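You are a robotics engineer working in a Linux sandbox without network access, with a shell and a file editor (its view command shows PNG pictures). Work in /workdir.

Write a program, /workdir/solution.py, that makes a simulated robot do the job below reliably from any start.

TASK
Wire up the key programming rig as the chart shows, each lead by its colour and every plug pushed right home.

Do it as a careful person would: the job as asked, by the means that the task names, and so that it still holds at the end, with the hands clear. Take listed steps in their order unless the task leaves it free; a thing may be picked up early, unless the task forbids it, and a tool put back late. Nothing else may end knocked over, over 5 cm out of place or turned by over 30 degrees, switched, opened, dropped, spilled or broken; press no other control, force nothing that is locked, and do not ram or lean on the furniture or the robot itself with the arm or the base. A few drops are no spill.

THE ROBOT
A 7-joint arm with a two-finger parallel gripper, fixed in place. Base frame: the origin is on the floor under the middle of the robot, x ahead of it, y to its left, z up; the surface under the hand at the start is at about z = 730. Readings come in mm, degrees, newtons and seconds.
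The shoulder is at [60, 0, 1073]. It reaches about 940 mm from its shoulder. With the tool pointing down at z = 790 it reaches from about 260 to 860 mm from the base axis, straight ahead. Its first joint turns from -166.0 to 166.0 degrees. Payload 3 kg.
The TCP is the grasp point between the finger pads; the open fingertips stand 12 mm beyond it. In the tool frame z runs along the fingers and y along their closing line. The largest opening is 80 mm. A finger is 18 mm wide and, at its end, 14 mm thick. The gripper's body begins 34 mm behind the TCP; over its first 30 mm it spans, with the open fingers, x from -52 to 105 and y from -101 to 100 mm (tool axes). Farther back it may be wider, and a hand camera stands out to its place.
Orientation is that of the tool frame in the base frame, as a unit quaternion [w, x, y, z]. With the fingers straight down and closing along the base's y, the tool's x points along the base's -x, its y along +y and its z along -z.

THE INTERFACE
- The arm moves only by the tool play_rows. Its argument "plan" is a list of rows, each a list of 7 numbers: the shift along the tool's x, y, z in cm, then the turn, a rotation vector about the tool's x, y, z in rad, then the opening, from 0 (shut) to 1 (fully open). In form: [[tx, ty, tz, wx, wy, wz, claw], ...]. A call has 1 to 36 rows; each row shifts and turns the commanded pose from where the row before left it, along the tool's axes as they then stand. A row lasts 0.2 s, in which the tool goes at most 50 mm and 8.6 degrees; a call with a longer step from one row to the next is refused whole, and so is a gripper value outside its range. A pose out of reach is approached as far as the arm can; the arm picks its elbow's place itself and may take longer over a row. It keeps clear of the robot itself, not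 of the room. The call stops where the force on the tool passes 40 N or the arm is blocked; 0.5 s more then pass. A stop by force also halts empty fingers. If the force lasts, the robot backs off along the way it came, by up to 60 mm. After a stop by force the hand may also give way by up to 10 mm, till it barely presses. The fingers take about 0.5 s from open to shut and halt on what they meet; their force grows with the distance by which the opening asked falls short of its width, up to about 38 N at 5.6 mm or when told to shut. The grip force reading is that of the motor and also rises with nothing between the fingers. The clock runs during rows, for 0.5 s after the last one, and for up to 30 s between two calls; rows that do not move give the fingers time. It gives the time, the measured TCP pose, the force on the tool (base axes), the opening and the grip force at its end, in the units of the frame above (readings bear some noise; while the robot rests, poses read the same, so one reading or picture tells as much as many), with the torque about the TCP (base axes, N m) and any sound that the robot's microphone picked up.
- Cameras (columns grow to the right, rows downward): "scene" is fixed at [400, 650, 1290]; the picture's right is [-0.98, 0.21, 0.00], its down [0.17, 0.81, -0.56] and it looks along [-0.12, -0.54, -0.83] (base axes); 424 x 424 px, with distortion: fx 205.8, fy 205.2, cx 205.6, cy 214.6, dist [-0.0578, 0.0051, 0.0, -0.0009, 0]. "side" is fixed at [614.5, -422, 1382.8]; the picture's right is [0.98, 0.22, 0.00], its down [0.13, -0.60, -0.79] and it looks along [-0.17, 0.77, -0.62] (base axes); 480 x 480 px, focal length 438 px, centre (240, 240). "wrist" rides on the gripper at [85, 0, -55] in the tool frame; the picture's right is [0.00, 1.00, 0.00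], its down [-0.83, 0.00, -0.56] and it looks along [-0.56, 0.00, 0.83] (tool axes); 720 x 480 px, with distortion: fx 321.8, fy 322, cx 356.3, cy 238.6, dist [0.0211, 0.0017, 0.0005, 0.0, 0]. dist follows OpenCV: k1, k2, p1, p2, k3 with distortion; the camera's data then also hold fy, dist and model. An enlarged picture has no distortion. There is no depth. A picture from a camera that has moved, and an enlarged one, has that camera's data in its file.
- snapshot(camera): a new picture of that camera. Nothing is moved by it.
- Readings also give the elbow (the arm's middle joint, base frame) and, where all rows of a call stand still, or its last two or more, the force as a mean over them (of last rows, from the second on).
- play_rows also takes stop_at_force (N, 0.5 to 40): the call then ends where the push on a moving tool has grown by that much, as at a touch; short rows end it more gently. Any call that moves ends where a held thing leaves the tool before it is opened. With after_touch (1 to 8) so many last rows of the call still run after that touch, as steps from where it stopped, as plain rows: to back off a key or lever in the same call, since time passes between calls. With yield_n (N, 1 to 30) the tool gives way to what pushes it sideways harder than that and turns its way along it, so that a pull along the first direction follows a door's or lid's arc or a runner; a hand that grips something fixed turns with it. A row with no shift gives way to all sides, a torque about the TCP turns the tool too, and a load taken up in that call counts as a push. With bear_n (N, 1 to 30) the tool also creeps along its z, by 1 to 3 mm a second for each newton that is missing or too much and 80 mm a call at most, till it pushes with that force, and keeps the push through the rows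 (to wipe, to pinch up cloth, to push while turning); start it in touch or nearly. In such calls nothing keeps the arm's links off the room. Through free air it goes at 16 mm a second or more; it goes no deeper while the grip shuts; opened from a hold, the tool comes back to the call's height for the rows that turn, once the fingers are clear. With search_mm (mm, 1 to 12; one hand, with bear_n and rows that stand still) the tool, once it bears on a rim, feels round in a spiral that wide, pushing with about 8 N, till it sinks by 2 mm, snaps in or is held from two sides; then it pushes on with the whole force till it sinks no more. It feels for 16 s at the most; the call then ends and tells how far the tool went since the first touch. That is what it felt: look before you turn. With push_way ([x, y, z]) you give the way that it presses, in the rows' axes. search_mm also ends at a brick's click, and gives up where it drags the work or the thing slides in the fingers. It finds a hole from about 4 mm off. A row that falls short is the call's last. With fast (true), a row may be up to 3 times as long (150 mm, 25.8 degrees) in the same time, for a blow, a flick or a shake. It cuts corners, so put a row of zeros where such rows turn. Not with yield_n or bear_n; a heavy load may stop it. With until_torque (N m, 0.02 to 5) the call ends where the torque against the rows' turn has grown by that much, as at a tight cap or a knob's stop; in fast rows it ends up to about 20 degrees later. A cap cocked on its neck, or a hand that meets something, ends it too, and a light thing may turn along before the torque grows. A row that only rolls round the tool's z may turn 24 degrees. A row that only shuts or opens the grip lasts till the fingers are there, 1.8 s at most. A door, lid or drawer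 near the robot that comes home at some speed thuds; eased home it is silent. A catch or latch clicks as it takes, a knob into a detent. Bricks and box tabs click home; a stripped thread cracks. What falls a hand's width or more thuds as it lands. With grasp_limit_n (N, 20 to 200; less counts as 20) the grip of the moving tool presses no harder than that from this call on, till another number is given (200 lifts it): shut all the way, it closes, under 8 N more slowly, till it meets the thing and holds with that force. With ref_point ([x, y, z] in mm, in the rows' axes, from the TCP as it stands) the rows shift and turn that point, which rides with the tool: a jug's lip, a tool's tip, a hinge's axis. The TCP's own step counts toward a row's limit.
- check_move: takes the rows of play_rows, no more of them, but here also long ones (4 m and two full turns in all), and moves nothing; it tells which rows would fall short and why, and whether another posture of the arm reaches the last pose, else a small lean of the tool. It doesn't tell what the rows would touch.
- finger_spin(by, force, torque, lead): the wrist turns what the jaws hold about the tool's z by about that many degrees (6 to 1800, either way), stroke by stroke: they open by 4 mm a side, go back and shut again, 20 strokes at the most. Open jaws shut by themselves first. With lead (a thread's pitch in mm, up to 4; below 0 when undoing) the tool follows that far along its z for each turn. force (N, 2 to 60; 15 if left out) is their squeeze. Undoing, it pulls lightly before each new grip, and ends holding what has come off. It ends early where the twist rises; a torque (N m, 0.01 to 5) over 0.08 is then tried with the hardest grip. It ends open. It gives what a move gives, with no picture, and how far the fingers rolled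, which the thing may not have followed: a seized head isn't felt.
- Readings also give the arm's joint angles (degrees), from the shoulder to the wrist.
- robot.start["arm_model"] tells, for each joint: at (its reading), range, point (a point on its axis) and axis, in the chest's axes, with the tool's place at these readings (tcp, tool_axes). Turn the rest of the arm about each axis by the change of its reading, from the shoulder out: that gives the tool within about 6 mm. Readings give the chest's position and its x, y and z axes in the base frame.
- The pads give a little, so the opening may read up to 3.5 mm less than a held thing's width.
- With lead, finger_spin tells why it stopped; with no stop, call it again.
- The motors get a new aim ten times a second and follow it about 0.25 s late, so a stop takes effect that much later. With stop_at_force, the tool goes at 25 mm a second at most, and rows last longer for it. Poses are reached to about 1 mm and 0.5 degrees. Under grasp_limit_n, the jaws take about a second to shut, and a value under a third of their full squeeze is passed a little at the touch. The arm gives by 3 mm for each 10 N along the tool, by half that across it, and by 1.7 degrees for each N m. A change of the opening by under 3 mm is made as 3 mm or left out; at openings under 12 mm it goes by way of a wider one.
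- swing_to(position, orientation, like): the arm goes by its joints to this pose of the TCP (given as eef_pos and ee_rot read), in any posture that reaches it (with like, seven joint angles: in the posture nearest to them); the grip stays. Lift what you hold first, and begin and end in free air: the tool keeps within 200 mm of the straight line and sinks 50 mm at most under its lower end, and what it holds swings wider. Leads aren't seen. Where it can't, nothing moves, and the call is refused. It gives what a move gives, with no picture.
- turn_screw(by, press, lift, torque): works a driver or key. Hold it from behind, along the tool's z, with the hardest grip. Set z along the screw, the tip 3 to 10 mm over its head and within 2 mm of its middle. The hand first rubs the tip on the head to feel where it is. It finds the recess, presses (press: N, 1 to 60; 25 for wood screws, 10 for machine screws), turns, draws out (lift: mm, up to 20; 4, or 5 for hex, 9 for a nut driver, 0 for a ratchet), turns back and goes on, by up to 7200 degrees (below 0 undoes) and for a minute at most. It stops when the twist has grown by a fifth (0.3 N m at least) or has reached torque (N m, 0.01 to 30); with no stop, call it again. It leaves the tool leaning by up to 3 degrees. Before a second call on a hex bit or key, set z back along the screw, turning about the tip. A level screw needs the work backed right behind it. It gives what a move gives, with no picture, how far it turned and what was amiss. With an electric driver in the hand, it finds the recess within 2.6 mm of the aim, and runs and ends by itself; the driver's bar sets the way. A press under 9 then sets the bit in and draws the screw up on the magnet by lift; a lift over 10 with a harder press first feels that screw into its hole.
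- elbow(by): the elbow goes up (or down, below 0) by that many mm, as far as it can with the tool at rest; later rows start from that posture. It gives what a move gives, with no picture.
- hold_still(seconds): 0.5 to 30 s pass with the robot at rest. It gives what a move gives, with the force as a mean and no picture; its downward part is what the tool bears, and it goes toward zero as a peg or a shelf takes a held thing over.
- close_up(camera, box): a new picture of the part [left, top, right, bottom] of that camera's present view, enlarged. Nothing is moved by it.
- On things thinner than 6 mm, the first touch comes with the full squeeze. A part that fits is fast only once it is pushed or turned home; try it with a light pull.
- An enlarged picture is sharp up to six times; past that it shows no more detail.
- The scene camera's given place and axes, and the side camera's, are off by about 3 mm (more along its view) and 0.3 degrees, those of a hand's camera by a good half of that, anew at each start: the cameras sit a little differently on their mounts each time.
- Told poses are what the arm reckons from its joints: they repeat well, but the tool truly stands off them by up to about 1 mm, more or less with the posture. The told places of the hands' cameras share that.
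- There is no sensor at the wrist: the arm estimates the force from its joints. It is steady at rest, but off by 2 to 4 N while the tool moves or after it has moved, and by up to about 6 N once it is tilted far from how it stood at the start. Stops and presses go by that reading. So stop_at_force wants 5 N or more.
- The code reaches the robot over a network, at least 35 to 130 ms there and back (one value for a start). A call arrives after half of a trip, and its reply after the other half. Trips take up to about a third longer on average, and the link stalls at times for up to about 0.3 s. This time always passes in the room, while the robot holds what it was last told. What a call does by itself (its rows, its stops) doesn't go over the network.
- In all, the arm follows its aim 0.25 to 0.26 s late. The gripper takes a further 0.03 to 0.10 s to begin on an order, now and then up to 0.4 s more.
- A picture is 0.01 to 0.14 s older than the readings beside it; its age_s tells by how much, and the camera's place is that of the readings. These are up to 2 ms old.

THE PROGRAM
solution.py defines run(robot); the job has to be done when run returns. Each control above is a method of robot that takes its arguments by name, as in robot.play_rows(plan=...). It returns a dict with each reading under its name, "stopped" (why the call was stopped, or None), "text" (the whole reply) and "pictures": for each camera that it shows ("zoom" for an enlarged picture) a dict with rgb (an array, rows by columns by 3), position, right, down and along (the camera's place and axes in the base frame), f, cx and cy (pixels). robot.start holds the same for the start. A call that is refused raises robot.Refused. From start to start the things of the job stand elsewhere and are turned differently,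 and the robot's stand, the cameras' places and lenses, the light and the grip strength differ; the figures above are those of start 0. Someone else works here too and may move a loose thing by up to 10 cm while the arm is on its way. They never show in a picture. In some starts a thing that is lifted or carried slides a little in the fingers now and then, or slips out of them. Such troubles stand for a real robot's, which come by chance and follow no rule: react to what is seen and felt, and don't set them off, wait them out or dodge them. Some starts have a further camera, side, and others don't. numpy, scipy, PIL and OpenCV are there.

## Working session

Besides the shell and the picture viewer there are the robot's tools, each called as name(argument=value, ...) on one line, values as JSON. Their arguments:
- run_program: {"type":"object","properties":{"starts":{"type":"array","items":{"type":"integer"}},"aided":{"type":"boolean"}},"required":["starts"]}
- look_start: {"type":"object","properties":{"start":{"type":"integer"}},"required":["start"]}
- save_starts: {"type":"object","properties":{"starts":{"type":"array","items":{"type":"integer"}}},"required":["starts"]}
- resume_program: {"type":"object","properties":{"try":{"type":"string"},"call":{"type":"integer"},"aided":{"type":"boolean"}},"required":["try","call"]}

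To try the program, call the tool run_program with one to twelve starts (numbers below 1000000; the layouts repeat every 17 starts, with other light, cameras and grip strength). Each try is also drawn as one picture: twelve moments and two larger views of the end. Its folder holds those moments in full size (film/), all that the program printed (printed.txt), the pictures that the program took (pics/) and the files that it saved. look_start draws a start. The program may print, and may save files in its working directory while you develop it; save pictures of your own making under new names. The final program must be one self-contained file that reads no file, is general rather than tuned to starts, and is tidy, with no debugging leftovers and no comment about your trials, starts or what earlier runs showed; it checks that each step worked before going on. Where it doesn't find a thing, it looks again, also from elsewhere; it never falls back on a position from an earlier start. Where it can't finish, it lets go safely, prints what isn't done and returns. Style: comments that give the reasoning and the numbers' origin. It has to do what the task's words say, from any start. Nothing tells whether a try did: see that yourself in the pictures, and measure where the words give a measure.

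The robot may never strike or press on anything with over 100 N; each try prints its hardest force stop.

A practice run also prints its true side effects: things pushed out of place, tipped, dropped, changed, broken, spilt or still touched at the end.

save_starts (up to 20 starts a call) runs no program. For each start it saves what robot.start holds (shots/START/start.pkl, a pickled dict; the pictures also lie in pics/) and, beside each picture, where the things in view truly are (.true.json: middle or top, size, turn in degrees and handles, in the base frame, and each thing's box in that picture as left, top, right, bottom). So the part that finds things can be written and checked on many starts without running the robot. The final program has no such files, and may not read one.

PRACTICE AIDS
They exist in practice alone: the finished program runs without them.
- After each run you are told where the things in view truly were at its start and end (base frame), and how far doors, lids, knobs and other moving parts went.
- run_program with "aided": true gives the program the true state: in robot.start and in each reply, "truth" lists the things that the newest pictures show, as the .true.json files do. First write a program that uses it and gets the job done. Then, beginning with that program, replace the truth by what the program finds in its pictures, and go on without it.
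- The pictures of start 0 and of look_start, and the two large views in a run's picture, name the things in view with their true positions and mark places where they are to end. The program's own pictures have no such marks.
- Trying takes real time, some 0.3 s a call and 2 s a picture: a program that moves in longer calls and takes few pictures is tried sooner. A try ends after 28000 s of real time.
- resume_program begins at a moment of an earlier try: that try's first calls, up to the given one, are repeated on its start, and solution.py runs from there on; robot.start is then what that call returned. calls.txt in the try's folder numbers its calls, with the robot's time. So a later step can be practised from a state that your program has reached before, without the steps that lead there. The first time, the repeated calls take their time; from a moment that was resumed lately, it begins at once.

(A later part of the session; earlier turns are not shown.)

View /workdir/v/side.png

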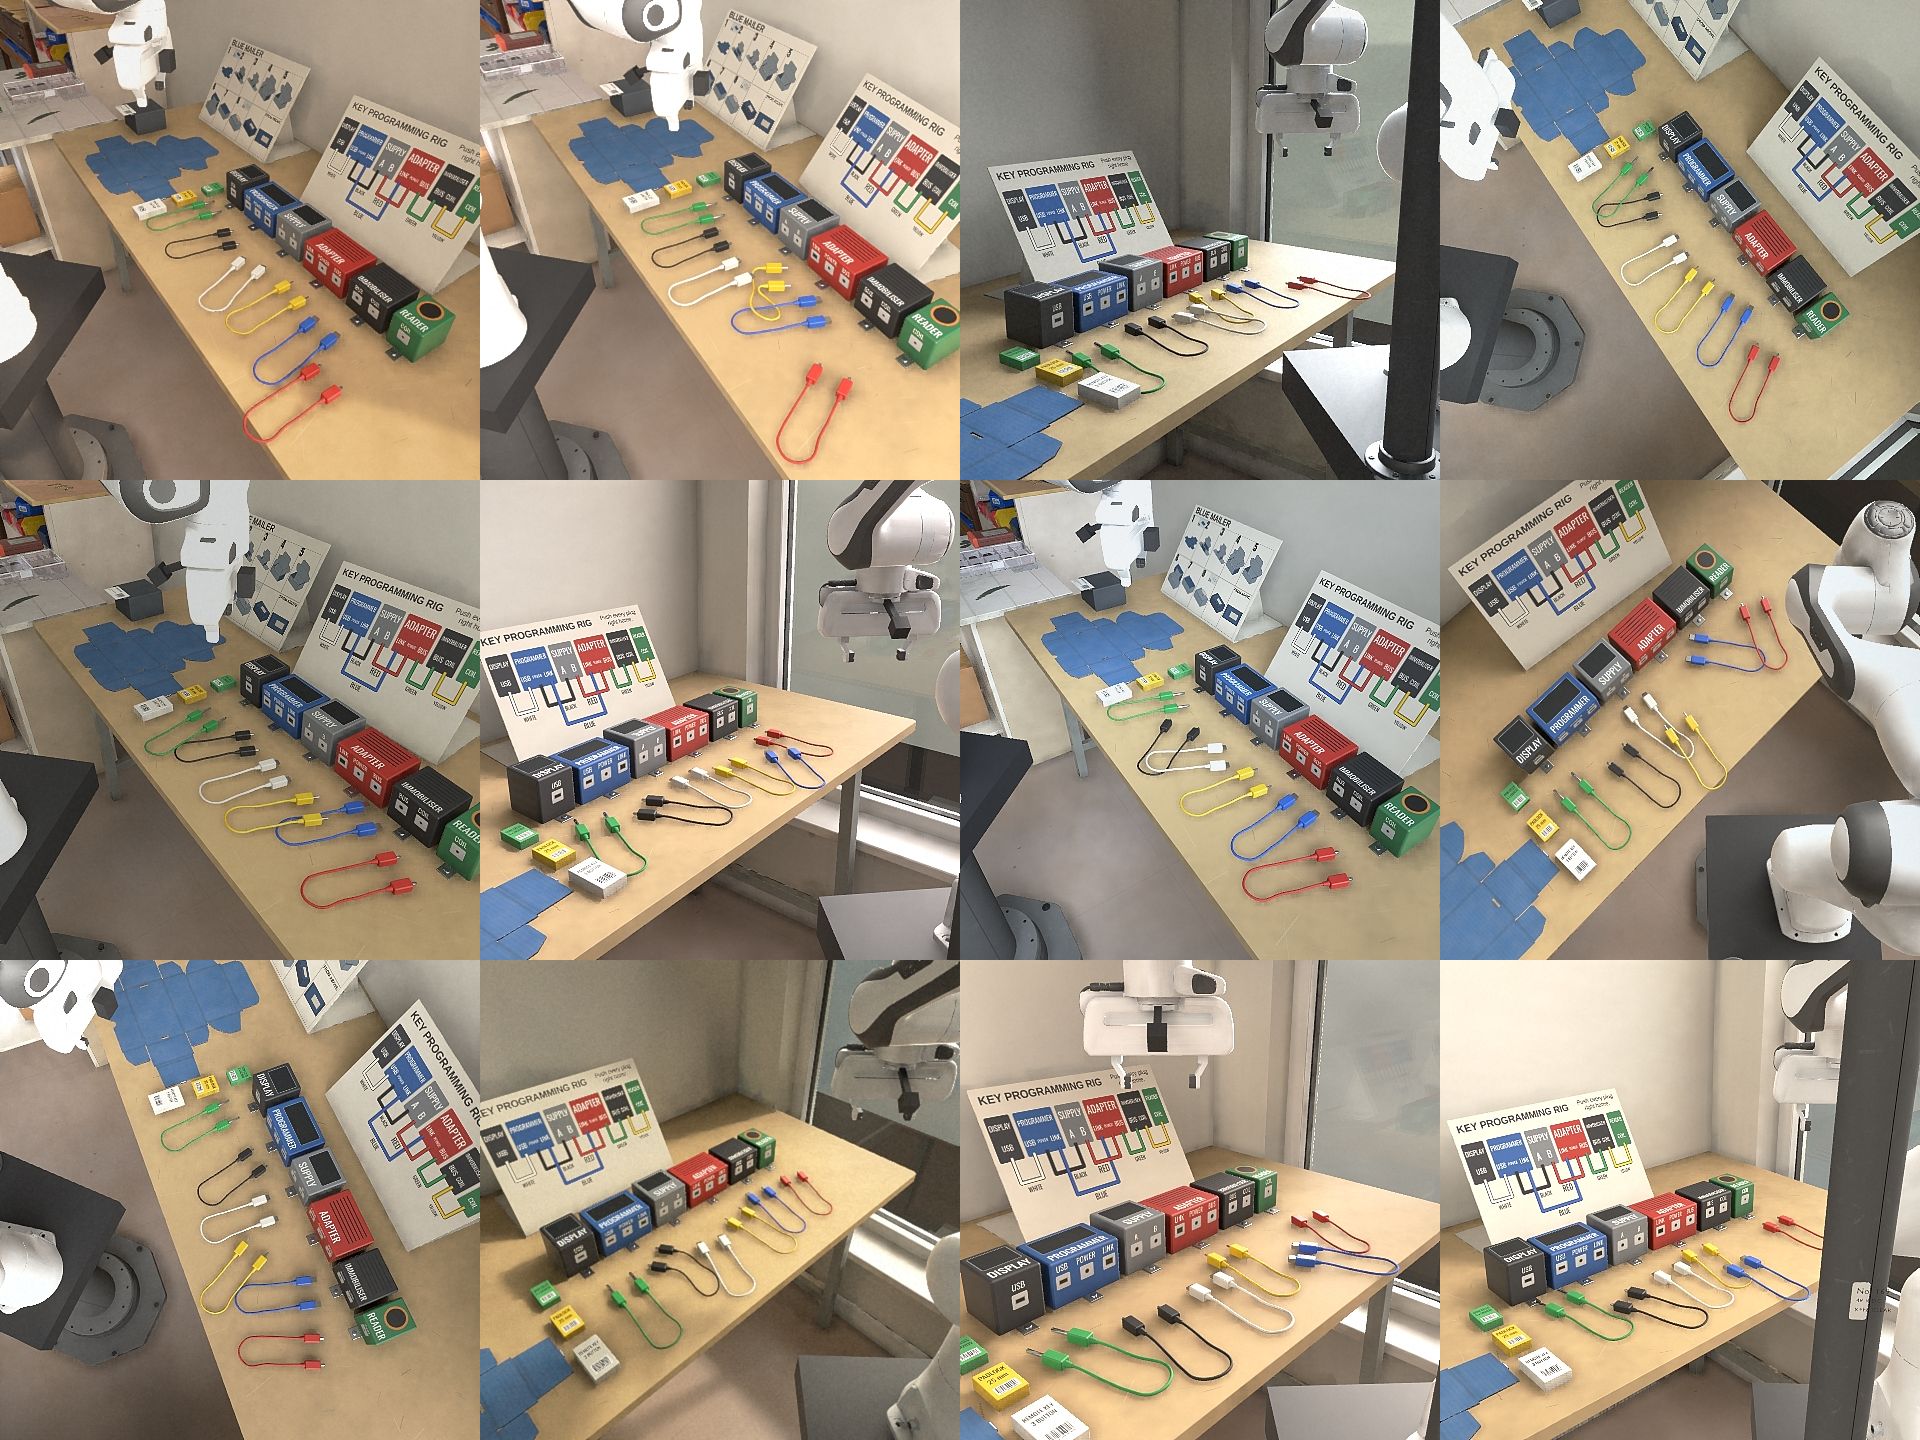

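View /workdir/v/wrist.png

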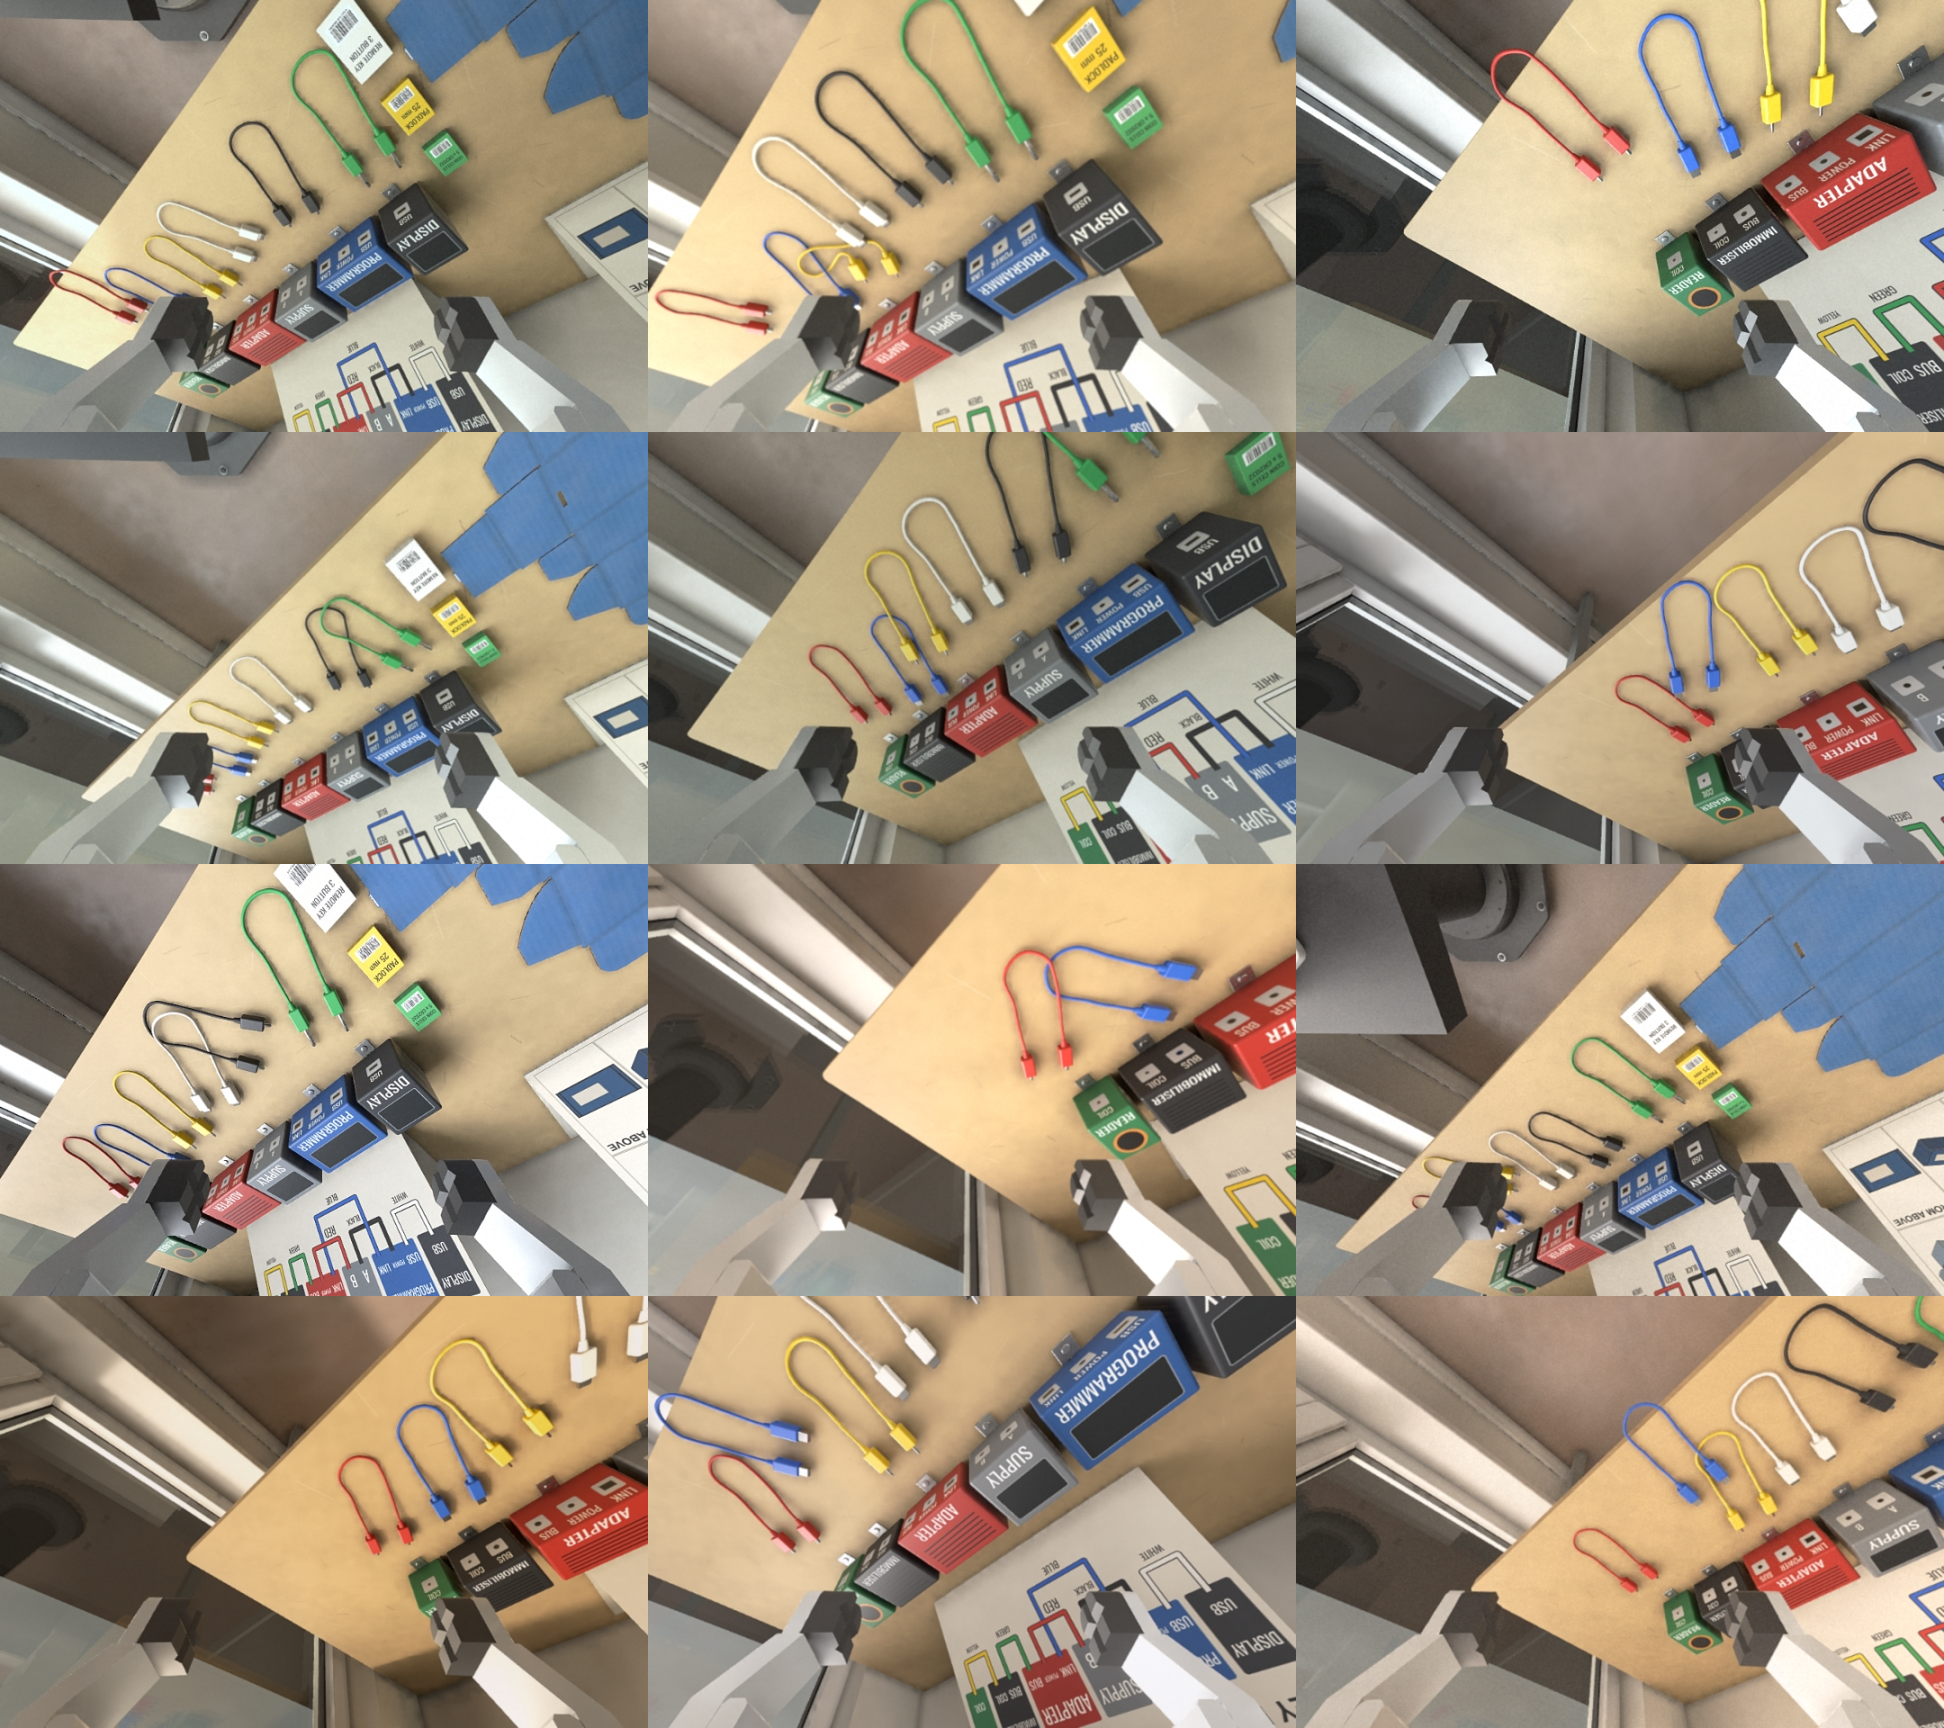

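View /workdir/v/scene.png

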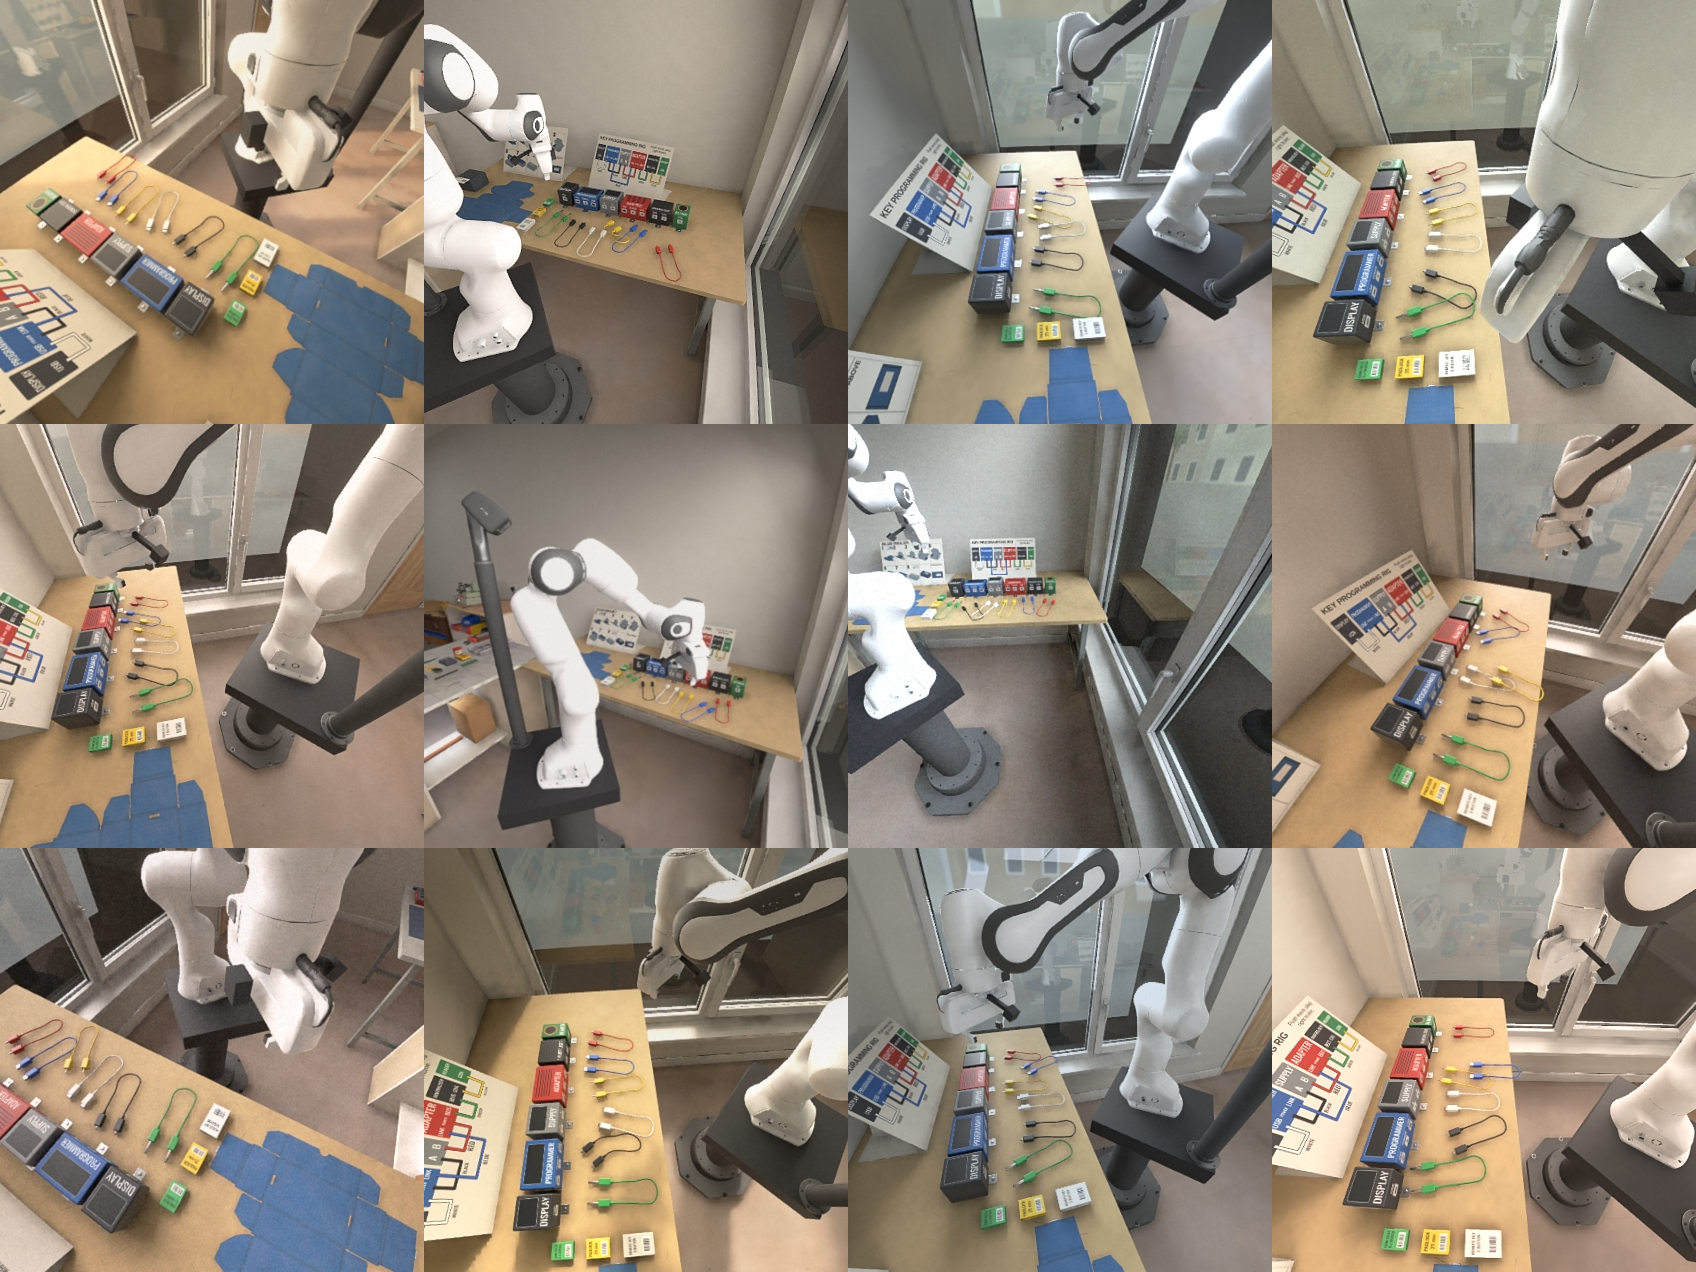

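```bash
cd /workdir; python3 - <<'E'
import json,pickle,glob
for s in range(17):
    d=pickle.load(open(f'shots/{s}/start.pkl','rb'))
    print('==',s,d['eef_pos'],d['ee_rot'],d['joint angles'],d['chest position'],list(d['pictures']), [ (c,round(p['f']),p['rgb'].shape[:2]) for c,p in d['pictures'].items()])
    T={}
    for f in glob.glob(f'shots/{s}/pics/*.true.json'):
        for t in json.load(open(f))['things']:
            T[(t['name'],tuple(t.get('centre',t.get('top',[]))))]=t
    print('  '+'; '.join(f"{k[0].replace(' plug','')} {[int(x) for x in k[1]]} y{t.get('yaw')} t{t.get('tilt')}" for k,t in sorted(T.items()) if 'lead' not in k[0]))
E
```

```text
== 0 [242.8, 417.3, 1064.2] [0.0, 0.0, 1.0, 0.001] [65.6, -15.3, 0.7, 136.5, 0.3, 58.7, 66.1] [-0.0, 0.1, 1073.0] ['scene', 'wrist', 'side'] [('scene', 206, (424, 424)), ('wrist', 322, (480, 720)), ('side', 438, (480, 480))]
  black [393, 400, 737] y-61.0 t90; black [418, 355, 737] y-61.0 t90; blue [620, 155, 737] y-37.0 t90; blue [662, 123, 737] y-37.0 t90; green [306, 509, 737] y-53.0 t90; green [338, 467, 737] y-53.0 t90; white [451, 298, 737] y-23.0 t90; white [500, 280, 737] y-24.0 t90; yellow [560, 247, 737] y-43.0 t90; yellow [596, 209, 737] y-44.0 t90
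== 1 [308.5, 412.9, 999.2] [0.0, 0.0, 1.0, 0.0] [58.5, -5.8, 0.4, 136.8, 0.1, 49.0, 58.9] [0.1, 0.1, 1072.9] ['scene', 'wrist', 'side'] [('scene', 246, (424, 424)), ('wrist', 322, (480, 720)), ('side', 499, (480, 480))]
  black [374, 376, 737] y-50.0 t90; black [407, 337, 737] y-50.0 t90; blue [604, 219, 738] y-66.0 t89; blue [625, 171, 737] y-66.0 t90; green [331, 472, 737] y-56.0 t90; green [360, 429, 737] y-56.0 t90; white [437, 287, 737] y-48.0 t90; white [472, 248, 737] y-48.0 t90; yellow [529, 297, 737] y-76.0 t90; yellow [541, 246, 737] y-76.0 t90
== 2 [477.3, 86.3, 1025.5] [0.0, 0.0, 1.0, 0.0] [11.6, -17.7, 0.1, 144.9, 0.0, 52.8, 11.7] [0.0, -0.0, 1072.9] ['scene', 'wrist', 'side'] [('scene', 198, (424, 424)), ('wrist', 322, (480, 720)), ('side', 659, (480, 480))]
  black [307, 441, 737] y-57.0 t90; black [335, 398, 737] y-57.0 t90; blue [514, 220, 737] y-60.0 t90; blue [540, 176, 737] y-60.0 t90; green [195, 533, 737] y-58.0 t90; green [223, 489, 737] y-58.0 t90; white [351, 346, 737] y-39.0 t90; white [392, 313, 737] y-38.0 t90; yellow [462, 309, 737] y-70.0 t90; yellow [480, 260, 737] y-70.0 t90
== 3 [235.2, 360.9, 1075.8] [0.0, 0.0, 1.0, 0.0] [63.2, -25.9, 0.8, 144.4, 0.4, 61.5, 63.8] [-0.0, 0.0, 1072.9] ['scene', 'wrist', 'side'] [('scene', 212, (424, 424)), ('wrist', 322, (480, 720)), ('side', 420, (480, 480))]
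  black [482, 437, 737] y-63.0 t90; black [488, 384, 737] y-66.0 t90; blue [710, 196, 737] y-23.0 t90; blue [758, 176, 737] y-23.0 t90; green [402, 512, 737] y-30.0 t90; green [448, 489, 738] y-29.0 t90; white [545, 326, 737] y-51.0 t90; white [578, 286, 737] y-51.0 t90; yellow [613, 251, 737] y-29.0 t90; yellow [658, 226, 737] y-29.0 t90
== 4 [419.3, 244.6, 1058.3] [0.0, -0.001, 1.0, 0.001] [32.4, -18.7, 1.7, 140.7, 0.7, 57.9, 33.6] [-0.2, 0.0, 1073.1] ['scene', 'wrist', 'side'] [('scene', 193, (424, 424)), ('wrist', 322, (480, 720)), ('side', 508, (480, 480))]
  black [433, 361, 737] y-69.0 t90; black [452, 313, 737] y-69.0 t90; blue [668, 195, 737] y-66.0 t90; blue [689, 148, 737] y-66.0 t90; green [322, 419, 737] y-36.0 t90; green [364, 388, 738] y-35.0 t89; white [497, 278, 737] y-58.0 t90; white [525, 234, 737] y-58.0 t90; yellow [579, 201, 737] y-69.0 t90; yellow [597, 152, 738] y-70.0 t89
== 5 [464.1, 52.5, 1004.7] [0.003, 0.0, 1.0, 0.001] [7.3, -19.3, 0.1, 149.9, 0.1, 49.1, 7.3] [-0.0, -0.2, 1073.1] ['scene', 'wrist', 'side'] [('scene', 244, (424, 424)), ('wrist', 322, (480, 720)), ('side', 659, (480, 480))]
  black [434, 450, 737] y-17.0 t90; black [484, 435, 737] y-17.0 t90; blue [653, 189, 737] y-78.0 t90; blue [664, 138, 737] y-76.0 t90; green [397, 561, 737] y-69.0 t90; green [415, 512, 737] y-69.0 t90; white [554, 386, 737] y-49.0 t90; white [588, 346, 737] y-49.0 t90; yellow [593, 299, 737] y-46.0 t90; yellow [630, 263, 737] y-48.0 t90
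== 6 [365.0, 423.8, 1055.7] [0.0, 0.0, 1.0, 0.0] [53.2, -3.4, 1.0, 124.9, 0.1, 58.5, 54.2] [-0.0, -0.1, 1073.0] ['scene', 'wrist', 'side'] [('scene', 199, (424, 424)), ('wrist', 322, (480, 720)), ('side', 478, (480, 480))]
  black [442, 330, 737] y-10.0 t90; black [508, 314, 738] y-19.0 t89; blue [723, 158, 737] y-40.0 t90; blue [763, 125, 737] y-40.0 t90; green [422, 445, 737] y-63.0 t90; green [445, 399, 737] y-63.0 t90; white [562, 279, 737] y-74.0 t90; white [577, 228, 737] y-74.0 t90; yellow [637, 219, 737] y-53.0 t90; yellow [669, 177, 737] y-53.0 t90
== 7 [509.6, -18.3, 1035.5] [0.0, 0.0, 1.0, 0.0] [-1.0, -14.3, -1.3, 140.0, -0.4, 54.3, -2.0] [0.0, -0.2, 1073.0] ['scene', 'wrist', 'side'] [('scene', 197, (424, 424)), ('wrist', 322, (480, 720)), ('side', 638, (480, 480))]
  black [264, 408, 737] y-38.0 t90; black [305, 376, 737] y-38.0 t90; blue [510, 229, 737] y-10.0 t90; blue [561, 220, 737] y-9.0 t90; green [196, 515, 737] y-44.0 t90; green [234, 479, 737] y-44.0 t90; white [383, 377, 737] y-54.0 t90; white [414, 335, 737] y-54.0 t90; yellow [338, 289, 738] y-57.0 t90; yellow [367, 245, 737] y-56.0 t90
== 8 [75.9, 443.0, 1044.0] [0.0, 0.001, 1.0, -0.001] [67.7, -17.0, 19.5, 140.3, 6.8, 56.1, 82.7] [0.1, -0.1, 1072.9] ['scene', 'wrist', 'side'] [('scene', 229, (424, 424)), ('wrist', 322, (480, 720)), ('side', 463, (480, 480))]
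  black [376, 435, 737] y-30.0 t90; black [421, 409, 737] y-30.0 t90; blue [607, 217, 737] y-60.0 t90; blue [633, 172, 737] y-60.0 t90; green [262, 522, 737] y-38.0 t90; green [303, 490, 737] y-38.0 t90; white [449, 344, 737] y-47.0 t90; white [484, 306, 737] y-47.0 t90; yellow [455, 230, 737] y-15.0 t90; yellow [505, 217, 737] y-17.0 t90
== 9 [473.6, 61.9, 1041.8] [0.0, -0.001, 1.0, 0.0] [8.4, -20.5, 0.1, 144.9, 0.0, 55.5, 8.4] [-0.0, 0.1, 1073.1] ['scene', 'wrist', 'side'] [('scene', 229, (424, 424)), ('wrist', 322, (480, 720)), ('side', 439, (480, 480))]
  black [360, 483, 737] y-9.0 t90; black [411, 474, 737] y-9.0 t90; blue [594, 281, 737] y-54.0 t90; blue [625, 239, 737] y-54.0 t90; green [282, 556, 737] y-48.0 t90; green [316, 517, 737] y-48.0 t90; white [414, 394, 737] y-62.0 t90; white [438, 348, 737] y-62.0 t90; yellow [502, 329, 737] y-39.0 t90; yellow [543, 296, 737] y-39.0 t90
== 10 [436.9, 337.8, 1047.2] [0.0, 0.0, 1.0, 0.0] [40.8, -5.5, 1.0, 128.7, 0.1, 56.8, 41.8] [-0.1, -0.0, 1073.2] ['scene', 'wrist', 'side'] [('scene', 206, (424, 424)), ('wrist', 322, (480, 720)), ('side', 581, (480, 480))]
  black [299, 378, 737] y-49.0 t90; black [326, 330, 737] y-50.0 t90; blue [479, 105, 737] y-17.0 t90; blue [529, 90, 737] y-17.0 t90; green [233, 480, 737] y-28.0 t90; green [280, 456, 737] y-25.0 t90; white [383, 284, 737] y-48.0 t90; white [418, 246, 737] y-47.0 t90; yellow [487, 253, 737] y-51.0 t90; yellow [520, 213, 737] y-51.0 t90
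== 11 [401.0, 87.4, 1064.6] [0.0, -0.001, 1.0, 0.0] [13.9, -35.1, 0.4, 153.1, 0.3, 61.9, 14.0] [-0.1, 0.1, 1072.9] ['scene', 'wrist', 'side'] [('scene', 198, (424, 424)), ('wrist', 322, (480, 720)), ('side', 659, (480, 480))]
  black [361, 430, 737] y-21.0 t90; black [410, 411, 737] y-21.0 t90; blue [505, 232, 737] y-42.0 t90; blue [544, 197, 737] y-42.0 t90; green [351, 556, 737] y-33.0 t90; green [394, 528, 737] y-33.0 t90; white [471, 370, 737] y-44.0 t90; white [508, 334, 737] y-44.0 t90; yellow [564, 323, 737] y-53.0 t90; yellow [595, 281, 737] y-53.0 t90
== 12 [441.0, 45.6, 998.0] [0.0, 0.0, 1.0, 0.0] [6.3, -22.9, 0.5, 154.2, 0.2, 48.7, 6.6] [0.0, 0.1, 1073.1] ['scene', 'wrist', 'side'] [('scene', 224, (424, 424)), ('wrist', 322, (480, 720)), ('side', 600, (480, 480))]
  black [409, 332, 737] y-23.0 t90; black [457, 311, 737] y-23.0 t90; blue [622, 112, 737] y-49.0 t90; blue [656, 73, 737] y-49.0 t90; green [319, 390, 737] y-65.0 t90; green [341, 343, 737] y-65.0 t90; white [443, 231, 737] y-32.0 t90; white [487, 204, 737] y-32.0 t90; yellow [533, 170, 737] y-41.0 t90; yellow [572, 136, 737] y-41.0 t90
== 13 [386.0, 21.5, 1070.7] [0.0, -0.001, 1.0, 0.0] [10.3, -41.0, -6.0, 155.9, -4.4, 65.0, 7.5] [-0.1, -0.1, 1073.0] ['scene', 'wrist', 'side'] [('scene', 235, (424, 424)), ('wrist', 322, (480, 720)), ('side', 464, (480, 480))]
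  black [451, 372, 737] y-34.0 t90; black [495, 343, 737] y-34.0 t90; blue [579, 180, 737] y-48.0 t90; blue [614, 141, 737] y-48.0 t90; green [348, 403, 737] y-49.0 t90; green [382, 364, 737] y-49.0 t90; white [528, 286, 737] y-48.0 t90; white [562, 247, 737] y-48.0 t90; yellow [475, 203, 737] y-47.0 t90; yellow [510, 165, 737] y-47.0 t90
== 14 [473.2, -106.4, 1043.6] [0.0, 0.0, 1.0, 0.0] [-6.9, -19.2, -7.2, 143.3, -2.9, 55.8, -12.1] [0.0, 0.1, 1073.1] ['scene', 'wrist', 'side'] [('scene', 231, (424, 424)), ('wrist', 322, (480, 720)), ('side', 420, (480, 480))]
  black [445, 385, 737] y-55.0 t90; black [475, 342, 737] y-55.0 t90; blue [688, 151, 737] y-45.0 t90; blue [713, 137, 737] y-34.0 t90; green [391, 503, 737] y-60.0 t90; green [417, 458, 737] y-61.0 t90; white [535, 349, 737] y-44.0 t90; white [572, 313, 737] y-44.0 t90; yellow [601, 235, 737] y-59.0 t90; yellow [627, 190, 737] y-59.0 t90
== 15 [173.0, 418.9, 1022.6] [0.0, 0.0, 1.0, -0.001] [74.9, -16.0, 0.0, 143.8, 0.0, 52.3, 74.9] [0.0, -0.0, 1072.9] ['scene', 'wrist', 'side'] [('scene', 198, (424, 424)), ('wrist', 322, (480, 720)), ('side', 430, (480, 480))]
  black [350, 412, 737] y-57.0 t90; black [378, 368, 737] y-57.0 t90; blue [561, 167, 737] y-52.0 t90; blue [593, 126, 737] y-52.0 t90; green [252, 522, 737] y-47.0 t90; green [287, 484, 737] y-47.0 t90; white [431, 337, 737] y-45.0 t90; white [468, 300, 737] y-45.0 t90; yellow [488, 253, 737] y-58.0 t90; yellow [516, 209, 737] y-58.0 t90
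== 16 [132.4, 350.5, 1106.0] [0.0, 0.001, 1.0, 0.0] [76.5, -35.7, 1.5, 147.3, 1.0, 68.4, 77.5] [0.1, 0.2, 1072.9] ['scene', 'wrist', 'side'] [('scene', 213, (424, 424)), ('wrist', 322, (480, 720)), ('side', 453, (480, 480))]
  black [386, 436, 737] y-36.0 t90; black [428, 405, 737] y-36.0 t90; blue [583, 210, 737] y-39.0 t90; blue [623, 177, 737] y-39.0 t90; green [285, 496, 737] y-23.0 t90; green [333, 476, 737] y-23.0 t90; white [402, 333, 738] y-55.0 t89; white [432, 291, 737] y-55.0 t90; yellow [506, 291, 737] y-44.0 t90; yellow [543, 255, 737] y-44.0 t90
```

```bash
cd /workdir; python3 - <<'E'
import cv2
a=cv2.imread('shots/10/pics/000_side.png')[90:440,0:480]
cv2.imwrite('v/a.png',cv2.resize(a,None,fx=3,fy=3,interpolation=cv2.INTER_CUBIC))
E
```

```text
(no output)
```

View /workdir/v/a.png

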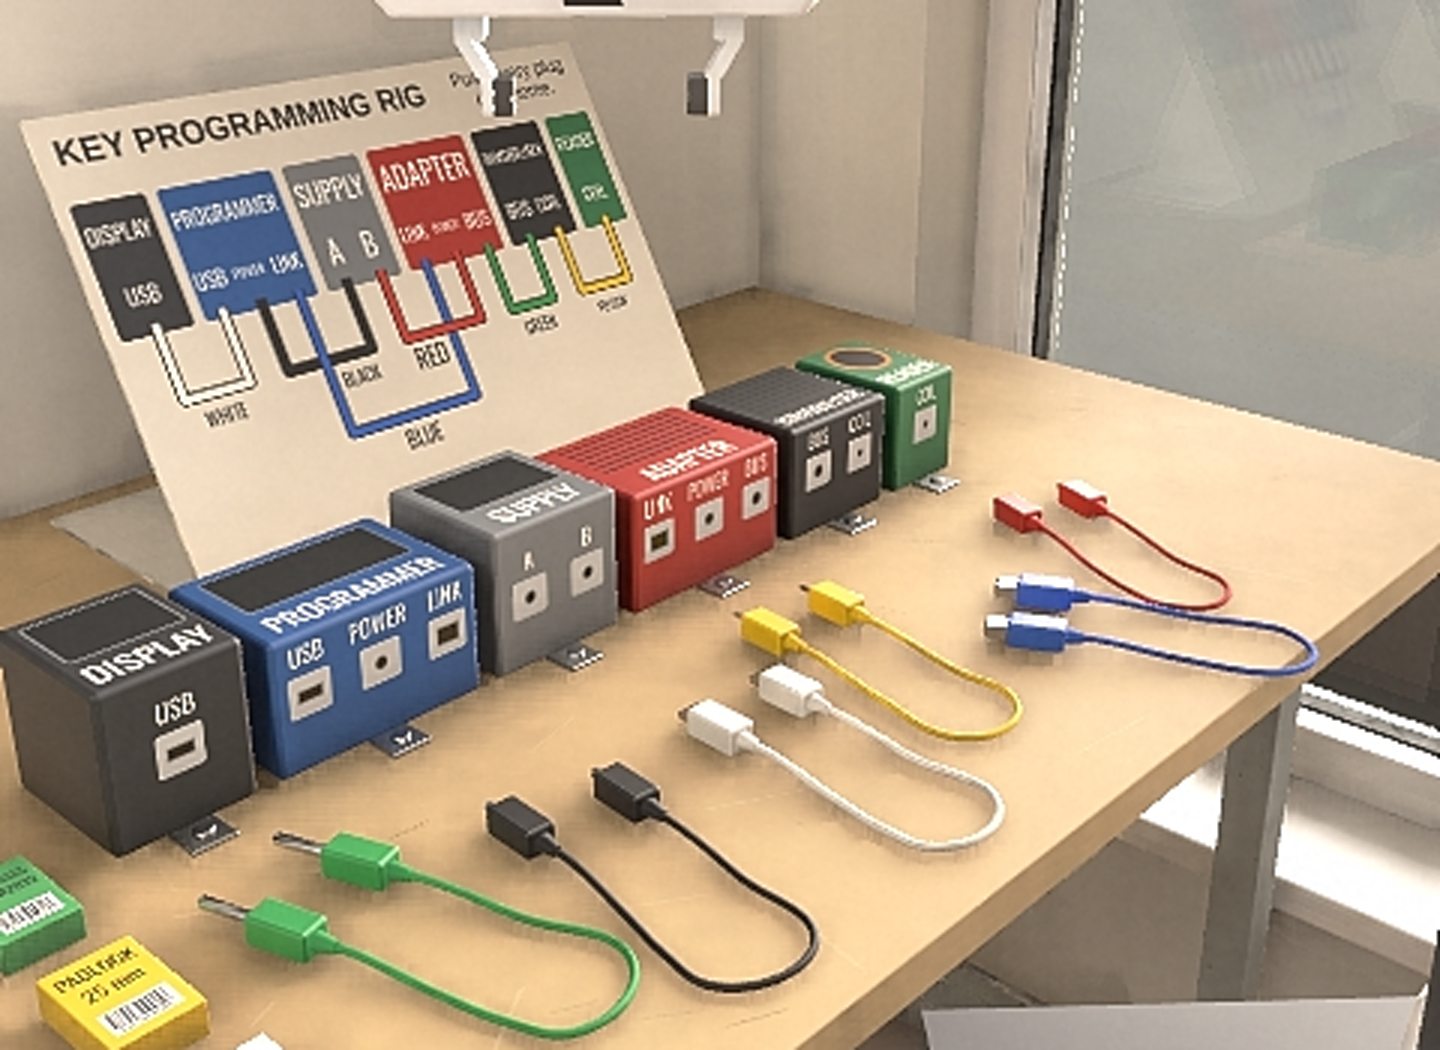

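```bash
cd /workdir; cat > lib0.py <<'E'
import numpy as np, cv2, pickle, time, os
from scipy.spatial.transform import Rotation as Rot
def rot_of(r):
    w,x,y,z=r['ee_rot']; return Rot.from_quat([x,y,z,w]).as_matrix()
def tool_rot(yaw,pitch=0.0):
    # -x of the tool looks along heading yaw; pitch>0 points fingers forward
    base=np.diag([-1.,1,-1])
    return Rot.from_euler('z',yaw,degrees=True).as_matrix()@Rot.from_euler('y',-pitch,degrees=True).as_matrix()@base
class Arm:
    def __init__(s,robot):
        s.robot=robot; s.r=robot.start; s.claw=min(1,s.r['opening']/80); s.log=[]
    @property
    def p(s): return np.array(s.r['eef_pos'],float)
    @property
    def R(s): return rot_of(s.r)
    def rows(s,way,step=45,turn=8):
        p,R=s.p,s.R; out=[]
        for q,Q in way:
            q=np.array(q,float); rv=Rot.from_matrix(R.T@Q).as_rotvec()
            n=int(max(1,np.ceil(np.linalg.norm(q-p)/step),np.ceil(np.degrees(np.linalg.norm(rv))/turn)))
            d=(q-p)/n; dR=Rot.from_rotvec(rv/n).as_matrix()
            for i in range(n):
                out.append([*(R.T@d/10),*(rv/n),s.claw]); R=R@dR
            p=q
        return [[float(x) for x in r] for r in out]
    def play(s,rows,**k):
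        for i in range(0,len(rows),36):
            t=time.time()
            s.r=s.robot.play_rows(plan=rows[i:i+36],**k)
            print('  play',len(rows),'t',s.r['time'],'pos',s.r['eef_pos'],'F',s.r['force'],'T',s.r['torque'],'open',s.r['opening'],s.r['grip_force'],'stop',s.r['stopped'],'real %.1f'%(time.time()-t),list(s.r.get('pictures',{})))
        return s.r
    def go(s,q,Q,step=45,turn=8,**k):
        r=s.play(s.rows([(q,Q)],step,turn),**k)
        print('   err',np.round(s.p-q,1),np.round(np.degrees(Rot.from_matrix(s.R@Q.T).as_rotvec()),2))
        return r
    def grip(s,mm,**k):
        s.claw=mm/80; return s.play([[0,0,0,0,0,0,s.claw]]*3,**k)
    def snap(s,tag,cam='wrist',box=None):
        t=time.time()
        r=s.robot.snapshot(camera=cam) if box is None else s.robot.close_up(camera=cam,box=box)
        print('snap',tag,'real %.1f'%(time.time()-t),list(r['pictures']))
        pic=r['pictures'][cam if box is None else 'zoom']
        pickle.dump(dict(pic=pic,pos=s.p,R=s.R,truth=r.get('truth'),opening=s.r['opening']),open(f'{tag}.pkl','wb'))
        return pic
E
cat lib0.py > solution.py; cat >> solution.py <<'E'
def run(robot):
    print(os.getcwd(), os.listdir('.'))
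    a=Arm(robot)
    print([k for k in robot.start], dir(robot))
    print(robot.start.get('truth'))
    yaw=45
    f=np.array([np.cos(np.radians(yaw)),np.sin(np.radians(yaw)),0]); l=np.array([-f[1],f[0],0])
    c=np.array([520,290,730.])
    r=a.go(c+[0,0,300]-60*f,tool_rot(yaw,0)); print(r['text'])
    a.snap('top')
    a.go(c+[0,0,300]-0*f,tool_rot(yaw,-30))
    a.snap('top2')
    for i,k in enumerate([170,0,-170]):
        a.go(c+[0,0,100]+10*f+k*l,tool_rot(yaw,0))
        a.snap(f'near{i}')
        a.snap(f'nearz{i}',box=[240,160,480,320])
    print(a.r['text'])
E
```

```text
(no output)
```

run_program(starts=[0], aided=true)

```text
start 0: the program ran to its end; ended at 11 s after 13 calls; force stops 0; side effects: none; picture: runs/002_start0/film.png
truly, at the start (base frame, mm): green lead middle [241.0, 427.0, 734.0]; green plug middle [306.0, 509.0, 737.0], turned -53.0 degrees; green plug middle [338.0, 467.0, 737.0], turned -53.0 degrees; black lead middle [325.0, 334.0, 734.0]; black plug middle [393.0, 400.0, 737.0], turned -61.0 degrees; black plug middle [418.0, 355.0, 737.0], turned -61.0 degrees; white lead middle [439.0, 206.0, 734.0]; white plug middle [451.0, 298.0, 737.0], turned -23.0 degrees; white plug middle [500.0, 280.0, 737.0], turned -24.0 degrees; yellow lead middle [513.0, 159.0, 734.0]; yellow plug middle [560.0, 247.0, 737.0], turned -43.0 degrees; yellow plug middle [596.0, 209.0, 737.0], turned -44.0 degrees; blue lead middle [585.0, 65.0, 734.0]; blue plug middle [620.0, 155.0, 737.0], turned -37.0 degrees; blue plug middle [662.0, 123.0, 737.0], turned -37.0 degrees; red lead middle [589.0, -35.0, 734.0]
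truly, at the end (base frame, mm): green lead middle [241.0, 427.0, 734.0]; green plug middle [306.0, 509.0, 737.0], turned -53.0 degrees; green plug middle [338.0, 467.0, 737.0], turned -53.0 degrees; black lead middle [325.0, 334.0, 734.0]; black plug middle [393.0, 400.0, 737.0], turned -61.0 degrees; black plug middle [418.0, 355.0, 737.0], turned -61.0 degrees; white lead middle [439.0, 206.0, 734.0]; white plug middle [451.0, 298.0, 737.0], turned -23.0 degrees; white plug middle [500.0, 280.0, 737.0], turned -24.0 degrees; yellow lead middle [513.0, 159.0, 734.0]; yellow plug middle [560.0, 247.0, 737.0], turned -43.0 degrees; yellow plug middle [596.0, 209.0, 737.0], turned -44.0 degrees; blue lead middle [585.0, 65.0, 734.0]; blue plug middle [620.0, 155.0, 737.0], turned -37.0 degrees; blue plug middle [662.0, 123.0, 737.0], turned -37.0 degrees; red lead middle [589.0, -35.0, 734.0]
ntre': [585.0, 65.0, 734.0], 'corners': [[572.0, 15.0, 732.0], [647.0, 103.0, 737.0], [605.0, 134.0, 737.0], [539.0, 37.0, 732.0]], 'top_z': 738.0}, {'name': 'blue plug', 'centre': [620.0, 155.0, 737.0], 'size': [17.0, 15.0, 55.0], 'yaw': -37.0, 'tilt': 90, 'foot_top_z': [730.0, 745.0]}, {'name': 'blue plug', 'centre': [662.0, 123.0, 737.0], 'size': [17.0, 15.0, 55.0], 'yaw': -37.0, 'tilt': 90, 'foot_top_z': [730.0, 745.0]}, {'name': 'red lead', 'centre': [589.0, -35.0, 734.0], 'corners': [[575.0, -85.0, 732.0], [655.0, -4.0, 737.0], [618.0, 32.0, 737.0], [543.0, -55.0, 732.0]], 'top_z': 738.0}]
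  play 7 t 2.8 pos [477.4, 248.2, 1030.1] F [-1.5, -0.8, 0.7] T [-0.01, -0.23, -0.11] open 79.9 0.1 stop None real 1.5 []
   err [-0.2  0.6  0.1] [ 0.17  0.19 -0.23]
time: 2.8
eef_pos: [477.4, 248.2, 1030.1]
ee_rot: [-0.001, -0.381, 0.925, 0.002]
force: [-1.5, -0.8, 0.7]
torque: [-0.01, -0.23, -0.11]
opening: 79.9
grip_force: 0.1
joint angles: [54.2, -8.5, -23.0, 133.9, -3.9, 54.0, -11.1]
elbow: [102.9, 4.1, 1397.0]
joints allow a turn about the tool's z of: [130.0, -200.0]
chest position: [-0.0, 0.1, 1073.0]
chest axes: [[1.0, 0.0, 0.0], [0.0, 1.0, 0.0], [0.0, 0.0, 1.0]]
snap top real 0.8 ['wrist']
  play 4 t 5.0 pos [520.2, 289.6, 1029.7] F [3.4, -0.2, -0.8] T [-0.18, 0.31, -0.15] open 79.9 0.1 stop None real 1.1 []
   err [ 0.2 -0.4 -0.3] [-0.38 -0.4   0.32]
snap top2 real 0.9 ['wrist']
  play 6 t 7.2 pos [406.2, 417.4, 830.9] F [-0.6, -0.1, 0.8] T [-0.13, -0.08, -0.09] open 79.9 0.1 stop None real 1.1 []
   err [-0.7  0.1  0.9] [0.02 0.26 0.03]
snap near0 real 0.9 ['wrist']
snap nearz0 real 0.6 ['zoom']
  play 4 t 8.8 pos [526.9, 296.2, 829.2] F [-1.8, 0.1, 0.5] T [-0.09, -0.03, 0.03] open 79.9 0.1 stop None real 0.8 []
   err [-0.2 -0.9 -0.8] [0.19 0.45 0.03]
snap near1 real 0.7 ['wrist']
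snap nearz1 real 0.5 ['zoom']
  play 4 t 10.5 pos [647.1, 177.5, 831.7] F [-0.6, 1.4, 0.0] T [-0.3, -0.08, 0.0] open 79.9 0.1 stop None real 0.8 []
   err [-0.2  0.6  1.7] [-0.02 -0.26 -0.23]
snap near2 real 0.9 ['wrist']
snap nearz2 real 0.5 ['zoom']
time: 10.5
eef_pos: [647.1, 177.5, 831.7]
ee_rot: [0.002, -0.381, 0.925, -0.001]
force: [-0.6, 1.4, 0.0]
torque: [-0.3, -0.08, 0.0]
opening: 79.9
grip_force: 0.1
joint angles: [35.4, 32.6, -18.9, 112.9, 16.8, 36.8, -39.0]
elbow: [268.0, 114.9, 1297.0]
joints allow a turn about the tool's z of: [180.0, -210.0]
chest position: [-0.1, 0.2, 1073.0]
chest axes: [[1.0, -0.0001, 0.0001], [0.0001, 1.0, -0.0001], [-0.0001, 0.0001, 1.0]]
```

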